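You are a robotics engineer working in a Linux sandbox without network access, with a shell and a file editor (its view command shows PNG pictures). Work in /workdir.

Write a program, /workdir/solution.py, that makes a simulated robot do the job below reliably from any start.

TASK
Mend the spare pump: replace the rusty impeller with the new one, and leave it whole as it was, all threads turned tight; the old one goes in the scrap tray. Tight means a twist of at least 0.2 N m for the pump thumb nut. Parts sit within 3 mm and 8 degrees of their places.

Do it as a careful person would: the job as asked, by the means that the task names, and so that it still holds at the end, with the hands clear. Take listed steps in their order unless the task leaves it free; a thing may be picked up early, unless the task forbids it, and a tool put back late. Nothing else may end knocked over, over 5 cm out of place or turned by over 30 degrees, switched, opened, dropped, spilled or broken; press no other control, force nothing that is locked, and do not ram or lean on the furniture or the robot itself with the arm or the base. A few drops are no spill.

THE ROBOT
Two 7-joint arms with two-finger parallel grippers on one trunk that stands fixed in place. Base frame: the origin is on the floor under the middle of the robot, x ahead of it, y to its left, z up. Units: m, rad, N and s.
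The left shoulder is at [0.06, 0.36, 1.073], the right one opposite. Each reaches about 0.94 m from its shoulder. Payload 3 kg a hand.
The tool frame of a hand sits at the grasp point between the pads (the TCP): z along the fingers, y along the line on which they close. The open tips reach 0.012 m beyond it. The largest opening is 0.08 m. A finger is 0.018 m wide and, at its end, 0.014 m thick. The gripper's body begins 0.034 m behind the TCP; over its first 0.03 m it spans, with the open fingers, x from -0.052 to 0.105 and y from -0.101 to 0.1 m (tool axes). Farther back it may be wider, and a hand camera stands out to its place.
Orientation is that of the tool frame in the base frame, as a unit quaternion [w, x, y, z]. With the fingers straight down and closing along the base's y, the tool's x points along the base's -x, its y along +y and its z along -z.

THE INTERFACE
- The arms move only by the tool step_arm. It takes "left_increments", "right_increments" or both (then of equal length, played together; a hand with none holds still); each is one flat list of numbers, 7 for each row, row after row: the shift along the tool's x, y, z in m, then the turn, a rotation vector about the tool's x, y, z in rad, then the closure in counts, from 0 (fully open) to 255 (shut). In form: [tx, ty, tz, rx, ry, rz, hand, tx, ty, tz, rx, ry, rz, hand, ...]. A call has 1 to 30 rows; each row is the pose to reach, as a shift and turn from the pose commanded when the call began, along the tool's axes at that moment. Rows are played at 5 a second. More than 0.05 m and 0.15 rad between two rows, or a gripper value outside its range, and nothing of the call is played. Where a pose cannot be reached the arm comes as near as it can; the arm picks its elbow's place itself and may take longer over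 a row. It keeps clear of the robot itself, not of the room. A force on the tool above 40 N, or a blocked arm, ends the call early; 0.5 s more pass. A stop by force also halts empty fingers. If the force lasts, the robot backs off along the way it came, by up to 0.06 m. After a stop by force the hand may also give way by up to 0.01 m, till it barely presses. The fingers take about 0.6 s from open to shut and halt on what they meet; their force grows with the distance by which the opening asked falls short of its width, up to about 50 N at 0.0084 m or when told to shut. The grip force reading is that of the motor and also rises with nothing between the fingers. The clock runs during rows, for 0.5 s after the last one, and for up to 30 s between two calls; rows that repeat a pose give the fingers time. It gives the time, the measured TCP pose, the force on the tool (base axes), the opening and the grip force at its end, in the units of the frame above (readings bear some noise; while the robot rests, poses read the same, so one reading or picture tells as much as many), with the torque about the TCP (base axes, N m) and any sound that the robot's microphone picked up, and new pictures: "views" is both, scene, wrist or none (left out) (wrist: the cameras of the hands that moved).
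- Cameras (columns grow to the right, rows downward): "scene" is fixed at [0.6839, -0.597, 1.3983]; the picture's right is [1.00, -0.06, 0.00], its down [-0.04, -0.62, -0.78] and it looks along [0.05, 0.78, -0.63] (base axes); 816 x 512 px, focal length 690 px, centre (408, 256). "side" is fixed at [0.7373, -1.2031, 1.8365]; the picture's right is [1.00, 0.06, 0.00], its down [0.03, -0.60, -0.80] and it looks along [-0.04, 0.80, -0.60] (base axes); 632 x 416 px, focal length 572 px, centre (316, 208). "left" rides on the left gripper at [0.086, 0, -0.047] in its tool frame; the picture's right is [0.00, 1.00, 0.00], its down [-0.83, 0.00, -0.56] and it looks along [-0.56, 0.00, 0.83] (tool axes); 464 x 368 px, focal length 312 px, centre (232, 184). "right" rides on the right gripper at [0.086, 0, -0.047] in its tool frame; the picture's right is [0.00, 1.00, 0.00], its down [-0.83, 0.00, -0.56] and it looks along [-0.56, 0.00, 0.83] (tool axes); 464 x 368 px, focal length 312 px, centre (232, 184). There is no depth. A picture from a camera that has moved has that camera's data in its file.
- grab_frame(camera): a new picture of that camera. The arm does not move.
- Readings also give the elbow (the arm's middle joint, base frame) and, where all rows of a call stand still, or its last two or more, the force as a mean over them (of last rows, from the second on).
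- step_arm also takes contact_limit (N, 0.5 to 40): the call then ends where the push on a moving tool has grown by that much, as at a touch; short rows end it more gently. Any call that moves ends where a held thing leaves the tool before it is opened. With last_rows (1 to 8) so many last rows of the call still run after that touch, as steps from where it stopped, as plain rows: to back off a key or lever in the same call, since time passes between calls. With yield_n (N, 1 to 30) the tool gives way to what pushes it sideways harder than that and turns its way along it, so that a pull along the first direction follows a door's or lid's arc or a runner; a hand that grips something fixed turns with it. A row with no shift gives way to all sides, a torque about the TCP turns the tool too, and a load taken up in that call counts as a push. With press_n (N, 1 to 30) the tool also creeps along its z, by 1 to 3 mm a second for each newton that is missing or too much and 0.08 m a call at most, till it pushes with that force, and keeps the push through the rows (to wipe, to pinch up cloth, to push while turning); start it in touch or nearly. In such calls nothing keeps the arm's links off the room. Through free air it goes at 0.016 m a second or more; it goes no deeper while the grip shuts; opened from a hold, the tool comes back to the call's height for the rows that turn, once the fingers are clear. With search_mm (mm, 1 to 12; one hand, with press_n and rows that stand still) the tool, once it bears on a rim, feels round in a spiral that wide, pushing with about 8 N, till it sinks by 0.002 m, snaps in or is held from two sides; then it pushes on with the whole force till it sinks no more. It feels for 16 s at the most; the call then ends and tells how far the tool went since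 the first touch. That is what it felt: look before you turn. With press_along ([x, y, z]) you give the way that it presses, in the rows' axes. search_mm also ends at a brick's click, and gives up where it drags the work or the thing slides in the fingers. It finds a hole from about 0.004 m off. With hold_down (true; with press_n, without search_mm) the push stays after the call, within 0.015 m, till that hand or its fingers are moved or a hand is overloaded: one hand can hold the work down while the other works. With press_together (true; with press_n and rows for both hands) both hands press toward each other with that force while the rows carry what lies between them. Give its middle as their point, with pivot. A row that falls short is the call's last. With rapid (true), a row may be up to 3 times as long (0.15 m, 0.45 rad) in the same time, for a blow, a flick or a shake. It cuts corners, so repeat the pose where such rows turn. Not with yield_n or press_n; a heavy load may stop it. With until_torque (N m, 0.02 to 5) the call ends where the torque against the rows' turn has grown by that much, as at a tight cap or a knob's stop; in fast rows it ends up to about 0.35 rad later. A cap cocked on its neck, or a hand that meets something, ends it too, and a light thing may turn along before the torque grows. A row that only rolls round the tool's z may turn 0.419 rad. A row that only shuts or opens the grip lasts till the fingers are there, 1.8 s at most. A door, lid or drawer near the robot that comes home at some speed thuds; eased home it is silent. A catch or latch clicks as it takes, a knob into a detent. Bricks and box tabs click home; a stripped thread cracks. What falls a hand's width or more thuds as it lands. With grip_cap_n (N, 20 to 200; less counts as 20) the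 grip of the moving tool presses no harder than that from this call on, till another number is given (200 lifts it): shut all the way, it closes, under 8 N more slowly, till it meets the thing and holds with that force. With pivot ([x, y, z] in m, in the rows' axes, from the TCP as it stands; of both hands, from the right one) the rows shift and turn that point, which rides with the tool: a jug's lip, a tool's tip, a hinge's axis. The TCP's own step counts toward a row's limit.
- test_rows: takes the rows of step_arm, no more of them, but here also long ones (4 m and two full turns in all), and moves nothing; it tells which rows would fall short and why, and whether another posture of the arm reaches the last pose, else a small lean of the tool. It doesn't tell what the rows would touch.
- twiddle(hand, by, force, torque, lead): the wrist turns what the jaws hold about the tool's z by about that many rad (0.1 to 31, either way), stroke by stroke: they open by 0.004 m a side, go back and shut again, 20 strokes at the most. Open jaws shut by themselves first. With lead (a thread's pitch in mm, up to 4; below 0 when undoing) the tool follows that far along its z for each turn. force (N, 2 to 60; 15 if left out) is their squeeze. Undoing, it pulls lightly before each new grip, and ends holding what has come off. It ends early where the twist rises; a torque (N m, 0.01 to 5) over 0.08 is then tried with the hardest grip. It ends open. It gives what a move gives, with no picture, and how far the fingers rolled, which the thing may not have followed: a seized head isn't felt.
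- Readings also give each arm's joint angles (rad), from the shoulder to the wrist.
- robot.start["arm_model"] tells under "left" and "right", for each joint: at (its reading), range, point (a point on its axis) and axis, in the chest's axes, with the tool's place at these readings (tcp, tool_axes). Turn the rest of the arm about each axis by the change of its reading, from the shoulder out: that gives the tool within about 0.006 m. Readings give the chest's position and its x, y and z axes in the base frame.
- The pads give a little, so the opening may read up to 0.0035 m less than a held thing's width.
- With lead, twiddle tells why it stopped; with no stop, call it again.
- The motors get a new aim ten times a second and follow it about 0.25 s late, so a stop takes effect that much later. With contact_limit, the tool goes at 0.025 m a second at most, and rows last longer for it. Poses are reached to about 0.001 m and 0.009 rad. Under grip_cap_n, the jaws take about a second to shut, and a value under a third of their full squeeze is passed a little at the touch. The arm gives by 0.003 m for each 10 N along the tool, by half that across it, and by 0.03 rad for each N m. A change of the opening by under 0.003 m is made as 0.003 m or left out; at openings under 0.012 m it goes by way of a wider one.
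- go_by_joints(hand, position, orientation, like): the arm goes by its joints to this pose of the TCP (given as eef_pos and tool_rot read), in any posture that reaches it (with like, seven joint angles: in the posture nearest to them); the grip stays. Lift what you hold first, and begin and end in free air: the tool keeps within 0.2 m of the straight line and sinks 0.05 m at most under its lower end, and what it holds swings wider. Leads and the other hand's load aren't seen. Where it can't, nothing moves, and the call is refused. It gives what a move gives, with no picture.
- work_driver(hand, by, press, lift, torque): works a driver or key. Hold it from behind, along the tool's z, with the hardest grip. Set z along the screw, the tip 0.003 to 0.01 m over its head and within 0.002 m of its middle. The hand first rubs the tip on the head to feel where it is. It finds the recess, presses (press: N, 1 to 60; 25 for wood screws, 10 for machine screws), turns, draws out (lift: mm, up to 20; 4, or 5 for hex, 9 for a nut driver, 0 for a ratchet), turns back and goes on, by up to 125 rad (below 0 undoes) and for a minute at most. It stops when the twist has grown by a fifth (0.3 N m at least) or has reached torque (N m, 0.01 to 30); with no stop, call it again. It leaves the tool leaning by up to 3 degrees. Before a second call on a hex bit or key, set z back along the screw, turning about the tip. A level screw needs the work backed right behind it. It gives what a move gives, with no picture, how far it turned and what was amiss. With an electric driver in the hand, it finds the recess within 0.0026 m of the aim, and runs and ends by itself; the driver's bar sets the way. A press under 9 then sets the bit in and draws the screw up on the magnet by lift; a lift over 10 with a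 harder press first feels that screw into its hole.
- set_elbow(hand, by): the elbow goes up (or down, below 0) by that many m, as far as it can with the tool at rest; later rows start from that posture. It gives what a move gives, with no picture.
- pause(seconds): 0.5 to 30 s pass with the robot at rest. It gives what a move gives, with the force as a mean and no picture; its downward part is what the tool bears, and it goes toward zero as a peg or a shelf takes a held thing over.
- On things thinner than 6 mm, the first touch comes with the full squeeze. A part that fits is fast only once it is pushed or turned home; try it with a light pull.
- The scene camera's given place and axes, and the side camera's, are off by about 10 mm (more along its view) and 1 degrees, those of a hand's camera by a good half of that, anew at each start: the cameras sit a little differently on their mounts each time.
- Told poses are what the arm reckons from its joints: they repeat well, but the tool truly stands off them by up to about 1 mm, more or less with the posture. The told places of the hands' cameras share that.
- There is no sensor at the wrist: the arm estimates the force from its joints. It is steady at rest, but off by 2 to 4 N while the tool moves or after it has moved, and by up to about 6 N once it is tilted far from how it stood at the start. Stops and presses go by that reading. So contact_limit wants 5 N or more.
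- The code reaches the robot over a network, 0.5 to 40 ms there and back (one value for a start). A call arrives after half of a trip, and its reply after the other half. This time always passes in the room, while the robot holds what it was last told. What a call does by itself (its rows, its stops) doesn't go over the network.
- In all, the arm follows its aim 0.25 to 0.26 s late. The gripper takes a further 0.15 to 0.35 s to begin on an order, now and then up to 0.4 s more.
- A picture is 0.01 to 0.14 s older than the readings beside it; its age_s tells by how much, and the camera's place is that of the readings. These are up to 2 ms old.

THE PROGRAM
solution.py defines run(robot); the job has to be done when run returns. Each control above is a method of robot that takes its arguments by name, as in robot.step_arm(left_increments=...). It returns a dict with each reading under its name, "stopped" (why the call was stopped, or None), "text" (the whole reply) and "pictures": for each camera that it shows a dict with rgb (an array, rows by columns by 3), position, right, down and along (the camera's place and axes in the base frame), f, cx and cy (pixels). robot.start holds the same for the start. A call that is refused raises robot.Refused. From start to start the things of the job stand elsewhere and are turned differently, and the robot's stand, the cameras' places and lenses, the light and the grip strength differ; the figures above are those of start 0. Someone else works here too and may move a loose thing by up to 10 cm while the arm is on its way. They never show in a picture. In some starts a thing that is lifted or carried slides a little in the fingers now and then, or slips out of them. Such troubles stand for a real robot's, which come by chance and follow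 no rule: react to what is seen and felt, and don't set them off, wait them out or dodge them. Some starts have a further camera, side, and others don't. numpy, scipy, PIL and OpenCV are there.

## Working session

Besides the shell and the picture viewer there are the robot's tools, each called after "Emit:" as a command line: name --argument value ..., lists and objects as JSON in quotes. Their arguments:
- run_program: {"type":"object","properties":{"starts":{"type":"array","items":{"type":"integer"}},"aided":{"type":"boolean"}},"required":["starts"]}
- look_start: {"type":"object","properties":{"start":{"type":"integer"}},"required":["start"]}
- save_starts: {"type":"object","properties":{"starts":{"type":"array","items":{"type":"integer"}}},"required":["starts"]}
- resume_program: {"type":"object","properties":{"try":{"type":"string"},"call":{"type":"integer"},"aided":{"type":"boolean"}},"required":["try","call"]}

Start 0 reads:
time_s: 0.0
left_eef_pos: [0.462, 0.2575, 1.0435]
left_tool_rot: [0.0, 0.0, 1.0, 0.0]
left_ft_force: [0.0, 0.0, 0.0]
left_moment: [0.0, 0.0, 0.0]
left_gripper_width: 0.0799
left_finger_force: 0.0
left_joint angles: [0.106, -0.374, 0.138, 2.536, 0.061, 0.977, 0.201]
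left_elbow: [0.0201, 0.353, 1.3969]
right_eef_pos: [0.5353, -0.1991, 1.074]
right_tool_rot: [0.0, 0.0, 1.0, 0.0]
right_ft_force: [0.0, 0.0, 0.0]
right_moment: [0.0, 0.0, 0.0]
right_gripper_width: 0.0799
right_finger_force: 0.0
right_joint angles: [0.225, -0.138, 0.098, 2.22, 0.014, 1.058, 0.316]
right_elbow: [0.095, -0.344, 1.397]
chest position: [-0.0, 0.0001, 1.0729]
chest axes: [[1.0, -0.0002, 0.0], [0.0002, 1.0, 0.0], [0.0, 0.0, 1.0]]
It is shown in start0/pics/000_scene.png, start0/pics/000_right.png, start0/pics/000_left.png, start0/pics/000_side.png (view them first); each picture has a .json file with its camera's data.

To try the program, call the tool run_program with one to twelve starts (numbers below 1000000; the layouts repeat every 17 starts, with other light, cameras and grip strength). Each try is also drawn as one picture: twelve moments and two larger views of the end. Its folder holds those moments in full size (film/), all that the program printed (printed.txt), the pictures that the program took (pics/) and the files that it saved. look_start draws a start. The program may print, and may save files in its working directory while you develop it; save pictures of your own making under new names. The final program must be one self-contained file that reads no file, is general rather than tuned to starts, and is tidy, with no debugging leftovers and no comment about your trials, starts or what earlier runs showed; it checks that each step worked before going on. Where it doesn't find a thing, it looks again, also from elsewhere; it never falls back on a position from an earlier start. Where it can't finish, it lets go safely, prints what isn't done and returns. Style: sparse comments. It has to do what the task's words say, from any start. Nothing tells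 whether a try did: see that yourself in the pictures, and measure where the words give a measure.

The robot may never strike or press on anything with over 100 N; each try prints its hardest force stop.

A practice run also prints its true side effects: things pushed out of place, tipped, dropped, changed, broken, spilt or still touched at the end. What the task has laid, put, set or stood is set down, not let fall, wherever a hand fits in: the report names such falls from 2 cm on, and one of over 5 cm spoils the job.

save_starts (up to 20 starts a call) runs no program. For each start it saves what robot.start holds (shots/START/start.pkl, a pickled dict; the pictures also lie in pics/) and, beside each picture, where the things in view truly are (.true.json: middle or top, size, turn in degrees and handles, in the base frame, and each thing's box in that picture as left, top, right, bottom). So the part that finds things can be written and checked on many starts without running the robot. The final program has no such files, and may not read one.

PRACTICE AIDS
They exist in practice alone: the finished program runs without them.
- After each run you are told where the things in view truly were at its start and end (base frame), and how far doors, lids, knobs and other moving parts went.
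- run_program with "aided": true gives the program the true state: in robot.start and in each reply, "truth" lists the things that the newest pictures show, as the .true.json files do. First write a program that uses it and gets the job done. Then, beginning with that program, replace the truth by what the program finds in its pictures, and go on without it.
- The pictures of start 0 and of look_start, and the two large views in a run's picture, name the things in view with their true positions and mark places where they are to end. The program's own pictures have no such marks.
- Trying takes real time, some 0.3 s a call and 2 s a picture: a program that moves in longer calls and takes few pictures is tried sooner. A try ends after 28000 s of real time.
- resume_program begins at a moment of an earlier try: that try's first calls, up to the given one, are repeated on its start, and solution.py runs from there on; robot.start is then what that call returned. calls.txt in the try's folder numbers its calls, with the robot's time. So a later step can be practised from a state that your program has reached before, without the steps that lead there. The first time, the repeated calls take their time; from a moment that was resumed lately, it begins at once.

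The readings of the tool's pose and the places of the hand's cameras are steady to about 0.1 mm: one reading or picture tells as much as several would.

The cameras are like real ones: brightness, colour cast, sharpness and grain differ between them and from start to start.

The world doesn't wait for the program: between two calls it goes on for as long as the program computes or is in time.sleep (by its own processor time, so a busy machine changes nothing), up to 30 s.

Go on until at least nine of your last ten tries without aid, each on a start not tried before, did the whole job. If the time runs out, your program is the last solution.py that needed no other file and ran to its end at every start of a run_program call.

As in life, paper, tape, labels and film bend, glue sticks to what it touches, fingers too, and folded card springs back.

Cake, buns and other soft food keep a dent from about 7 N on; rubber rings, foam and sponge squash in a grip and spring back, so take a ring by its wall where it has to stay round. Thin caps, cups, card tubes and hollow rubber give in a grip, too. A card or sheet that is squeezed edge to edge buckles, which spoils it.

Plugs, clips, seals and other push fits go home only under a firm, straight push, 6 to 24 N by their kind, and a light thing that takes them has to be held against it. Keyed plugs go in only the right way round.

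```bash
cd /workdir; ls -laR . | head -50; cat start0/pics/*.json; nproc; free -g; python3 -c "import cv2, scipy, numpy; print(cv2.__version__, scipy.__version__, numpy.__version__)"
```

```text
.:
total 16
drwxr-xr-x  4 agent agent 4096 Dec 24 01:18 .
drwxr-xr-x 22 root  root  4096 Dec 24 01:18 ..
drwxr-xr-x  2 agent agent 4096 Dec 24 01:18 pics
drwxr-xr-x  3 agent agent 4096 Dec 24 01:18 start0

./pics:
total 8
drwxr-xr-x 2 agent agent 4096 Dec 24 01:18 .
drwxr-xr-x 4 agent agent 4096 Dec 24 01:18 ..

./start0:
total 12
drwxr-xr-x 3 agent agent 4096 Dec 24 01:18 .
drwxr-xr-x 4 agent agent 4096 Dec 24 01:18 ..
drwxr-xr-x 2 agent agent 4096 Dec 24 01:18 pics

./start0/pics:
total 1452
drwxr-xr-x 2 agent agent   4096 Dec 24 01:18 .
drwxr-xr-x 3 agent agent   4096 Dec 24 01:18 ..
-rw-r--r-- 1 agent agent    195 Jan  1  1970 000_left.json
-rw-r--r-- 1 agent agent 251440 Jan  1  1970 000_left.png
-rw-r--r-- 1 agent agent    196 Jan  1  1970 000_right.json
-rw-r--r-- 1 agent agent 236982 Jan  1  1970 000_right.png
-rw-r--r-- 1 agent agent    197 Jan  1  1970 000_scene.json
-rw-r--r-- 1 agent agent 548085 Jan  1  1970 000_scene.png
-rw-r--r-- 1 agent agent    197 Jan  1  1970 000_side.json
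-rw-r--r-- 1 agent agent 418374 Jan  1  1970 000_side.png
{"position": [0.3771, 0.2578, 1.0912], "right": [0.0007, 1.0, 0.0013], "down": [0.8267, -0.0013, 0.5626], "along": [0.5626, 0.0007, -0.8268], "f": 311.7, "cx": 232.0, "cy": 184.0, "age_s": 0.038}{"position": [0.4495, -0.1992, 1.1215], "right": [0.0004, 1.0, 0.0007], "down": [0.8264, -0.0007, 0.5631], "along": [0.5631, 0.0003, -0.8264], "f": 311.7, "cx": 232.0, "cy": 184.0, "age_s": 0.047}{"position": [0.6839, -0.597, 1.3983], "right": [0.998, -0.0638, 0.0], "down": [-0.0399, -0.6244, -0.7801], "along": [0.0498, 0.7785, -0.6257], "f": 689.9, "cx": 408.0, "cy": 256.0, "age_s": 0.077}{"position": [0.7373, -1.2031, 1.8365], "right": [0.9984, 0.0564, 0.0], "down": [0.0339, -0.6009, -0.7986], "along": [-0.045, 0.7973, -0.6019], "f": 571.5, "cx": 316.0, "cy": 208.0, "age_s": 0.097}2
               total        used        free      shared  buff/cache   available
Mem:               3           0           3           0           0           3
Swap:              0           0           0
4.12.0 1.16.1 2.3.5
```

View /workdir/start0/pics/000_scene.png

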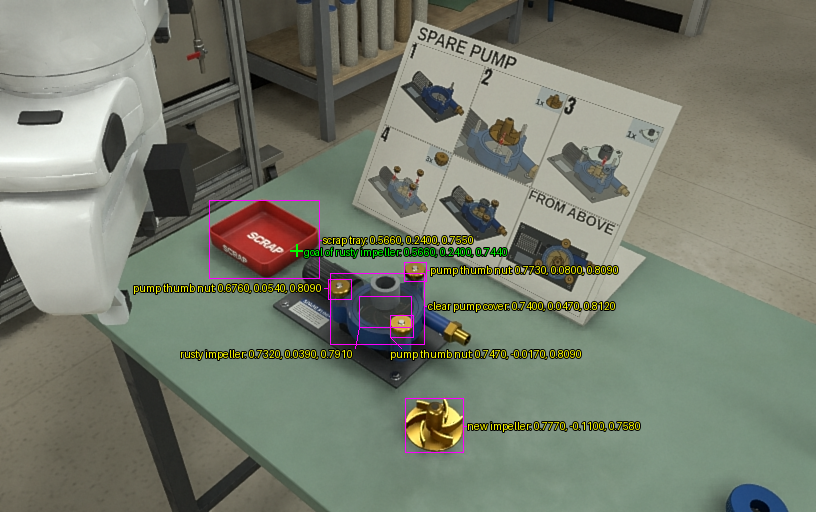

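View /workdir/start0/pics/000_right.png

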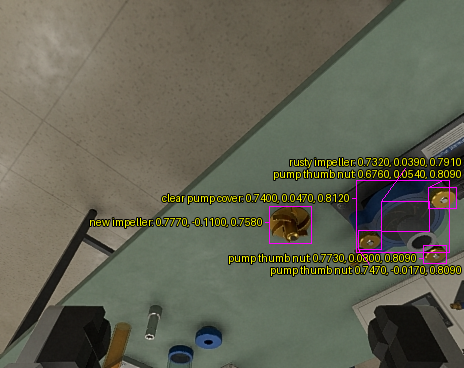

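View /workdir/start0/pics/000_left.png

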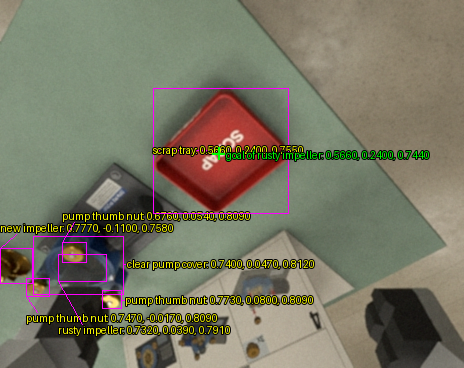

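View /workdir/start0/pics/000_side.png

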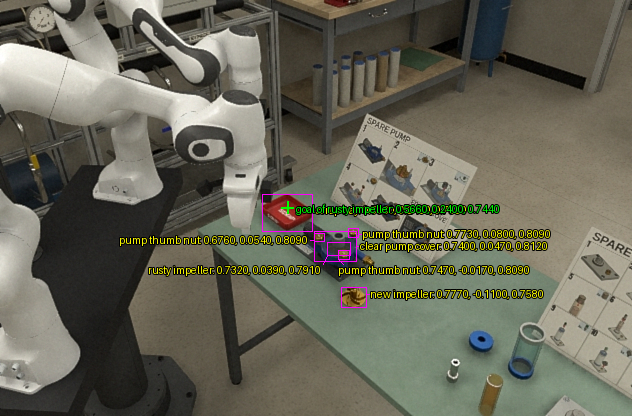

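Emit:
save_starts --starts '[0,1,2,3,4,5,6,7,8,9,10,11,12,13,14,15,16]'

```text
shots/0: start.pkl, pics/000_scene.true.json, pics/000_right.true.json, pics/000_left.true.json, pics/000_side.true.json
shots/1: start.pkl, pics/000_scene.true.json, pics/000_right.true.json, pics/000_left.true.json, pics/000_side.true.json
shots/2: start.pkl, pics/000_scene.true.json, pics/000_right.true.json, pics/000_left.true.json, pics/000_side.true.json
shots/3: start.pkl, pics/000_scene.true.json, pics/000_right.true.json, pics/000_left.true.json, pics/000_side.true.json
shots/4: start.pkl, pics/000_scene.true.json, pics/000_right.true.json, pics/000_left.true.json, pics/000_side.true.json
shots/5: start.pkl, pics/000_scene.true.json, pics/000_right.true.json, pics/000_left.true.json, pics/000_side.true.json
shots/6: start.pkl, pics/000_scene.true.json, pics/000_right.true.json, pics/000_left.true.json, pics/000_side.true.json
shots/7: start.pkl, pics/000_scene.true.json, pics/000_right.true.json, pics/000_left.true.json, pics/000_side.true.json
shots/8: start.pkl, pics/000_scene.true.json, pics/000_right.true.json, pics/000_left.true.json, pics/000_side.true.json
shots/9: start.pkl, pics/000_scene.true.json, pics/000_right.true.json, pics/000_left.true.json, pics/000_side.true.json
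shots/10: start.pkl, pics/000_scene.true.json, pics/000_right.true.json, pics/000_left.true.json, pics/000_side.true.json
shots/11: start.pkl, pics/000_scene.true.json, pics/000_right.true.json, pics/000_left.true.json, pics/000_side.true.json
shots/12: start.pkl, pics/000_scene.true.json, pics/000_right.true.json, pics/000_left.true.json, pics/000_side.true.json
shots/13: start.pkl, pics/000_scene.true.json, pics/000_right.true.json, pics/000_left.true.json, pics/000_side.true.json
shots/14: start.pkl, pics/000_scene.true.json, pics/000_right.true.json, pics/000_left.true.json, pics/000_side.true.json
shots/15: start.pkl, pics/000_scene.true.json, pics/000_right.true.json, pics/000_left.true.json, pics/000_side.true.json
shots/16: start.pkl, pics/000_scene.true.json, pics/000_right.true.json, pics/000_left.true.json, pics/000_side.true.json
```

```bash
cd /workdir; ls -R shots/0; cat shots/0/pics/000_scene.true.json; echo; cat shots/0/pics/000_side.true.json; echo; python3 -c "
import pickle
s=pickle.load(open('shots/0/start.pkl','rb'))
for k,v in s.items():
    if k=='pictures':
        for c,p in v.items(): print(c,{a:(b if a!='rgb' else b.shape) for a,b in p.items()})
    else: print(k,':',v)
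"
```

```text
shots/0:
pics
start.pkl

shots/0/pics:
000_left.json
000_left.png
000_left.true.json
000_right.json
000_right.png
000_right.true.json
000_scene.json
000_scene.png
000_scene.true.json
000_side.json
000_side.png
000_side.true.json
{"time_s": 0.0, "things": [{"name": "new impeller", "centre": [0.777, -0.11, 0.758], "size": [0.066, 0.066, 0.036], "yaw": -174.0, "tilt": 0, "foot_top_z": [0.74, 0.776], "box": [405, 398, 463, 452]}, {"name": "clear pump cover", "centre": [0.74, 0.047, 0.812], "size": [0.124, 0.118, 0.04], "yaw": -45.0, "tilt": 0, "foot_top_z": [0.792, 0.832], "box": [330, 273, 424, 344]}, {"name": "pump thumb nut", "centre": [0.773, 0.08, 0.809], "size": [0.027, 0.027, 0.015], "yaw": -45.0, "tilt": 0, "foot_top_z": [0.802, 0.817], "box": [404, 262, 426, 281]}, {"name": "pump thumb nut", "centre": [0.676, 0.054, 0.809], "size": [0.027, 0.027, 0.015], "yaw": -45.0, "tilt": 0, "foot_top_z": [0.802, 0.817], "box": [328, 279, 351, 299]}, {"name": "pump thumb nut", "centre": [0.747, -0.017, 0.809], "size": [0.027, 0.027, 0.015], "yaw": -45.0, "tilt": 0, "foot_top_z": [0.802, 0.817], "box": [390, 315, 413, 337]}, {"name": "rusty impeller", "centre": [0.732, 0.039, 0.791], "size": [0.066, 0.066, 0.036], "yaw": -45.0, "tilt": 0, "foot_top_z": [0.773, 0.809], "box": [359, 296, 411, 327]}, {"name": "scrap", "top": [0.566, 0.24, 0.744], "size": [0.124, 0.104], "yaw": -45.0}, {"name": "scrap tray", "centre": [0.566, 0.24, 0.755], "size": [0.13, 0.11, 0.03], "yaw": -45.0, "tilt": 0, "foot_top_z": [0.74, 0.77], "box": [209, 200, 319, 278]}]}
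{"time_s": 0.0, "things": [{"name": "new impeller", "centre": [0.777, -0.11, 0.758], "size": [0.066, 0.066, 0.036], "yaw": -174.0, "tilt": 0, "foot_top_z": [0.74, 0.776], "box": [341, 287, 366, 307]}, {"name": "clear pump cover", "centre": [0.74, 0.047, 0.812], "size": [0.124, 0.118, 0.04], "yaw": -45.0, "tilt": 0, "foot_top_z": [0.792, 0.832], "box": [314, 231, 356, 261]}, {"name": "pump thumb nut", "centre": [0.773, 0.08, 0.809], "size": [0.027, 0.027, 0.015], "yaw": -45.0, "tilt": 0, "foot_top_z": [0.802, 0.817], "box": [348, 228, 358, 237]}, {"name": "pump thumb nut", "centre": [0.676, 0.054, 0.809], "size": [0.027, 0.027, 0.015], "yaw": -45.0, "tilt": 0, "foot_top_z": [0.802, 0.817], "box": [314, 233, 324, 241]}, {"name": "pump thumb nut", "centre": [0.747, -0.017, 0.809], "size": [0.027, 0.027, 0.015], "yaw": -45.0, "tilt": 0, "foot_top_z": [0.802, 0.817], "box": [338, 250, 349, 259]}, {"name": "rusty impeller", "centre": [0.732, 0.039, 0.791], "size": [0.066, 0.066, 0.036], "yaw": -45.0, "tilt": 0, "foot_top_z": [0.773, 0.809], "box": [327, 242, 350, 255]}, {"name": "scrap", "top": [0.566, 0.24, 0.744], "size": [0.124, 0.104], "yaw": -45.0}, {"name": "scrap tray", "centre": [0.566, 0.24, 0.755], "size": [0.13, 0.11, 0.03], "yaw": -45.0, "tilt": 0, "foot_top_z": [0.74, 0.77], "box": [262, 194, 312, 231]}]}
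stopped : None
text : time_s: 0.0
left_eef_pos: [0.462, 0.2575, 1.0435]
left_tool_rot: [0.0, 0.0, 1.0, 0.0]
left_ft_force: [0.0, 0.0, 0.0]
left_moment: [0.0, 0.0, 0.0]
left_gripper_width: 0.0799
left_finger_force: 0.0
left_joint angles: [0.106, -0.374, 0.138, 2.536, 0.061, 0.977, 0.201]
left_elbow: [0.0201, 0.353, 1.3969]
right_eef_pos: [0.5353, -0.1991, 1.074]
right_tool_rot: [0.0, 0.0, 1.0, 0.0]
right_ft_force: [0.0, 0.0, 0.0]
right_moment: [0.0, 0.0, 0.0]
right_gripper_width: 0.0799
right_finger_force: 0.0
right_joint angles: [0.225, -0.138, 0.098, 2.22, 0.014, 1.058, 0.316]
right_elbow: [0.095, -0.344, 1.397]
chest position: [-0.0, 0.0001, 1.0729]
chest axes: [[1.0, -0.0002, 0.0], [0.0002, 1.0, 0.0], [0.0, 0.0, 1.0]]
time_s : 0.0
left_eef_pos : [0.462, 0.2575, 1.0435]
left_tool_rot : [0.0, 0.0, 1.0, 0.0]
left_ft_force : [0.0, 0.0, 0.0]
left_moment : [0.0, 0.0, 0.0]
left_gripper_width : 0.0799
left_finger_force : 0.0
left_joint angles : [0.106, -0.374, 0.138, 2.536, 0.061, 0.977, 0.201]
left_elbow : [0.0201, 0.353, 1.3969]
right_eef_pos : [0.5353, -0.1991, 1.074]
right_tool_rot : [0.0, 0.0, 1.0, 0.0]
right_ft_force : [0.0, 0.0, 0.0]
right_moment : [0.0, 0.0, 0.0]
right_gripper_width : 0.0799
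right_finger_force : 0.0
right_joint angles : [0.225, -0.138, 0.098, 2.22, 0.014, 1.058, 0.316]
right_elbow : [0.095, -0.344, 1.397]
chest position : [-0.0, 0.0001, 1.0729]
chest axes : [[1.0, -0.0002, 0.0], [0.0002, 1.0, 0.0], [0.0, 0.0, 1.0]]
scene {'position': array([ 0.6839, -0.597 ,  1.3983]), 'right': array([ 0.998 , -0.0638,  0.    ]), 'down': array([-0.0399, -0.6244, -0.7801]), 'along': array([ 0.0498,  0.7785, -0.6257]), 'f': 689.9, 'cx': 408.0, 'cy': 256.0, 'age_s': 0.077, 'rgb': (512, 816, 3)}
right {'position': array([ 0.4495, -0.1992,  1.1215]), 'right': array([4.e-04, 1.e+00, 7.e-04]), 'down': array([ 8.264e-01, -7.000e-04,  5.631e-01]), 'along': array([ 5.631e-01,  3.000e-04, -8.264e-01]), 'f': 311.7, 'cx': 232.0, 'cy': 184.0, 'age_s': 0.047, 'rgb': (368, 464, 3)}
left {'position': array([0.3771, 0.2578, 1.0912]), 'right': array([7.0e-04, 1.0e+00, 1.3e-03]), 'down': array([ 0.8267, -0.0013,  0.5626]), 'along': array([ 5.626e-01,  7.000e-04, -8.268e-01]), 'f': 311.7, 'cx': 232.0, 'cy': 184.0, 'age_s': 0.038, 'rgb': (368, 464, 3)}
side {'position': array([ 0.7373, -1.2031,  1.8365]), 'right': array([0.9984, 0.0564, 0.    ]), 'down': array([ 0.0339, -0.6009, -0.7986]), 'along': array([-0.045 ,  0.7973, -0.6019]), 'f': 571.5, 'cx': 316.0, 'cy': 208.0, 'age_s': 0.097, 'rgb': (416, 632, 3)}
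arm_model : {'left': {'at': [0.10594, -0.3735, 0.13858, 2.53544, 0.06091, 0.97773, 0.20036], 'range': [[-2.86234, 2.86234], [-1.72788, 1.72788], [-2.86234, 2.86234], [0.10472, 3.03687], [-2.86234, 2.86234], [-0.57596, 3.12414], [-3.64774, 2.07694]], 'point': [[0.06, 0.36, 0.0], [0.06, 0.36, 0.0], [-0.0546, 0.3722, 0.2942], [0.0198, 0.3528, 0.324], [0.3758, 0.2751, 0.1775], [0.3758, 0.2751, 0.1775], [0.462, 0.2576, 0.0705]], 'axis': [[0.0, 0.0, -1.0], [0.1057, 0.9944, 0.0], [0.3628, -0.0386, -0.9311], [0.2326, 0.9713, 0.0504], [-0.8123, 0.1655, 0.5593], [0.1996, 0.9799, -0.0001], [0.0004, 0.0, 1.0]], 'slides': [False, False, False, False, False, False, False], 'tcp': [0.462, 0.2576, -0.0295], 'tool_axes': [[-1.0, 0.0005, 0.0004], [0.0005, 1.0, 0.0], [-0.0004, 0.0, -1.0]]}, 'right': {'at': [0.2255, -0.13736, 0.09756, 2.21971, 0.01449, 1.05854, 0.31521], 'range': [[-2.86234, 2.86234], [-1.72788, 1.72788], [-2.86234, 2.86234], [0.10472, 3.03687], [-2.86234, 2.86234], [-0.57596, 3.12414], [-3.64774, 2.07694]], 'point': [[0.06, -0.36, 0.0], [0.06, -0.36, 0.0], [0.0178, -0.3697, 0.313], [0.0953, -0.3436, 0.3243], [0.4516, -0.2263, 0.208], [0.4516, -0.2263, 0.208], [0.5354, -0.1991, 0.101]], 'axis': [[0.0, 0.0, 1.0], [-0.2237, 0.9747, 0.0], [-0.1334, -0.0306, 0.9906], [-0.3167, 0.9484, -0.0133], [0.8289, 0.2699, -0.49], [-0.3099, 0.9508, -0.0006], [0.0004, -0.0005, -1.0]], 'slides': [False, False, False, False, False, False, False], 'tcp': [0.5354, -0.1991, 0.001], 'tool_axes': [[-1.0, 0.0001, -0.0004], [0.0001, 1.0, -0.0005], [0.0004, -0.0005, -1.0]]}}
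```

```bash
cd /workdir; mkdir -p tmp; python3 -c "
import pickle,cv2,numpy as np
ims=[]
for i in range(17):
    s=pickle.load(open(f'shots/{i}/start.pkl','rb'))
    im=s['pictures']['scene']['rgb'][:,:,::-1].copy()
    print(i,im.shape,list(s['pictures']), s['pictures']['scene']['position'], s['pictures']['scene']['f'],s['pictures']['left']['f'],s['pictures']['right']['f'], s['left_eef_pos'],s['right_eef_pos'])
    im=cv2.resize(im,(816,512))
    cv2.putText(im,str(i),(10,40),0,1.2,(0,255,255),2)
    ims.append(im)
ims.append(ims[0]*0)
for k in range(3):
    g=ims[k*6:k*6+6]
    cv2.imwrite(f'tmp/sc{k}.png',np.vstack([np.hstack(g[j*2:j*2+2]) for j in range(3)]))
"
```

```text
0 (512, 816, 3) ['scene', 'right', 'left', 'side'] [ 0.6839 -0.597   1.3983] 689.9 311.7 311.7 [0.462, 0.2575, 1.0435] [0.5353, -0.1991, 1.074]
1 (512, 816, 3) ['scene', 'right', 'left', 'side'] [ 0.9678 -0.6434  1.3363] 703.4 311.7 311.7 [0.4898, 0.1791, 1.0337] [0.5517, -0.2417, 1.1103]
2 (512, 816, 3) ['scene', 'right', 'left', 'side'] [ 0.7715 -0.7935  1.8158] 703.4 311.7 311.7 [0.4782, 0.0785, 1.0148] [0.5065, -0.2676, 1.1067]
3 (512, 816, 3) ['scene', 'right', 'left', 'side'] [0.0652 0.0649 1.509 ] 676.4 311.7 311.7 [0.5922, 0.146, 1.0411] [0.5023, -0.3869, 1.0819]
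4 (512, 816, 3) ['scene', 'right', 'left', 'side'] [ 1.1172 -0.0565  1.4443] 581.0 311.7 311.7 [0.5037, 0.1825, 1.0771] [0.5919, -0.273, 1.0456]
5 (512, 816, 3) ['scene', 'right', 'left', 'side'] [ 0.2608 -0.5386  1.484 ] 703.4 311.7 311.7 [0.5236, 0.1464, 1.0233] [0.6139, -0.302, 1.0754]
6 (512, 816, 3) ['scene', 'right', 'left', 'side'] [ 0.8248 -0.5822  1.4546] 695.0 311.7 311.7 [0.5223, 0.2727, 1.0828] [0.504, -0.2535, 1.1122]
7 (512, 816, 3) ['scene', 'right', 'left', 'side'] [ 0.6788 -0.81    1.4182] 703.4 311.7 311.7 [0.4795, 0.0756, 1.0134] [0.4687, -0.3468, 1.0926]
8 (512, 816, 3) ['scene', 'right', 'left', 'side'] [-0.0668 -0.1311  1.4033] 703.4 311.7 311.7 [0.5951, 0.1509, 1.0234] [0.5056, -0.2384, 1.0961]
9 (512, 816, 3) ['scene', 'right', 'left', 'side'] [ 1.0776 -0.9584  2.1435] 703.4 311.7 311.7 [0.6345, 0.2158, 1.0846] [0.4987, -0.2565, 1.0674]
10 (512, 816, 3) ['scene', 'right', 'left', 'side'] [ 0.7276 -0.7948  1.317 ] 703.4 311.7 311.7 [0.5534, 0.1539, 1.0358] [0.5019, -0.3393, 1.0852]
11 (512, 816, 3) ['scene', 'right', 'left', 'side'] [ 0.8426 -0.5698  1.4904] 637.4 311.7 311.7 [0.5272, 0.1906, 1.1072] [0.5068, -0.1433, 1.112]
12 (512, 816, 3) ['scene', 'right', 'left', 'side'] [ 0.8364 -0.7841  1.3373] 703.4 311.7 311.7 [0.6371, 0.174, 1.0382] [0.4813, -0.2955, 1.0811]
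13 (512, 816, 3) ['scene', 'right', 'left', 'side'] [-0.0644  0.018   1.3995] 703.4 311.7 311.7 [0.6402, 0.2094, 1.0378] [0.5141, -0.2602, 1.0094]
14 (512, 816, 3) ['scene', 'right', 'left', 'side'] [ 0.7908 -0.7083  1.4347] 670.8 311.7 311.7 [0.6243, 0.2316, 1.108] [0.4945, -0.3182, 1.0685]
15 (512, 816, 3) ['scene', 'right', 'left', 'side'] [ 0.9281 -0.6881  1.4993] 538.3 311.7 311.7 [0.5515, 0.2224, 1.0885] [0.5193, -0.3594, 1.0709]
16 (512, 816, 3) ['scene', 'right', 'left', 'side'] [ 0.7075 -0.5835  1.603 ] 552.7 311.7 311.7 [0.4839, 0.1971, 1.0274] [0.5149, -0.2886, 1.0141]
```

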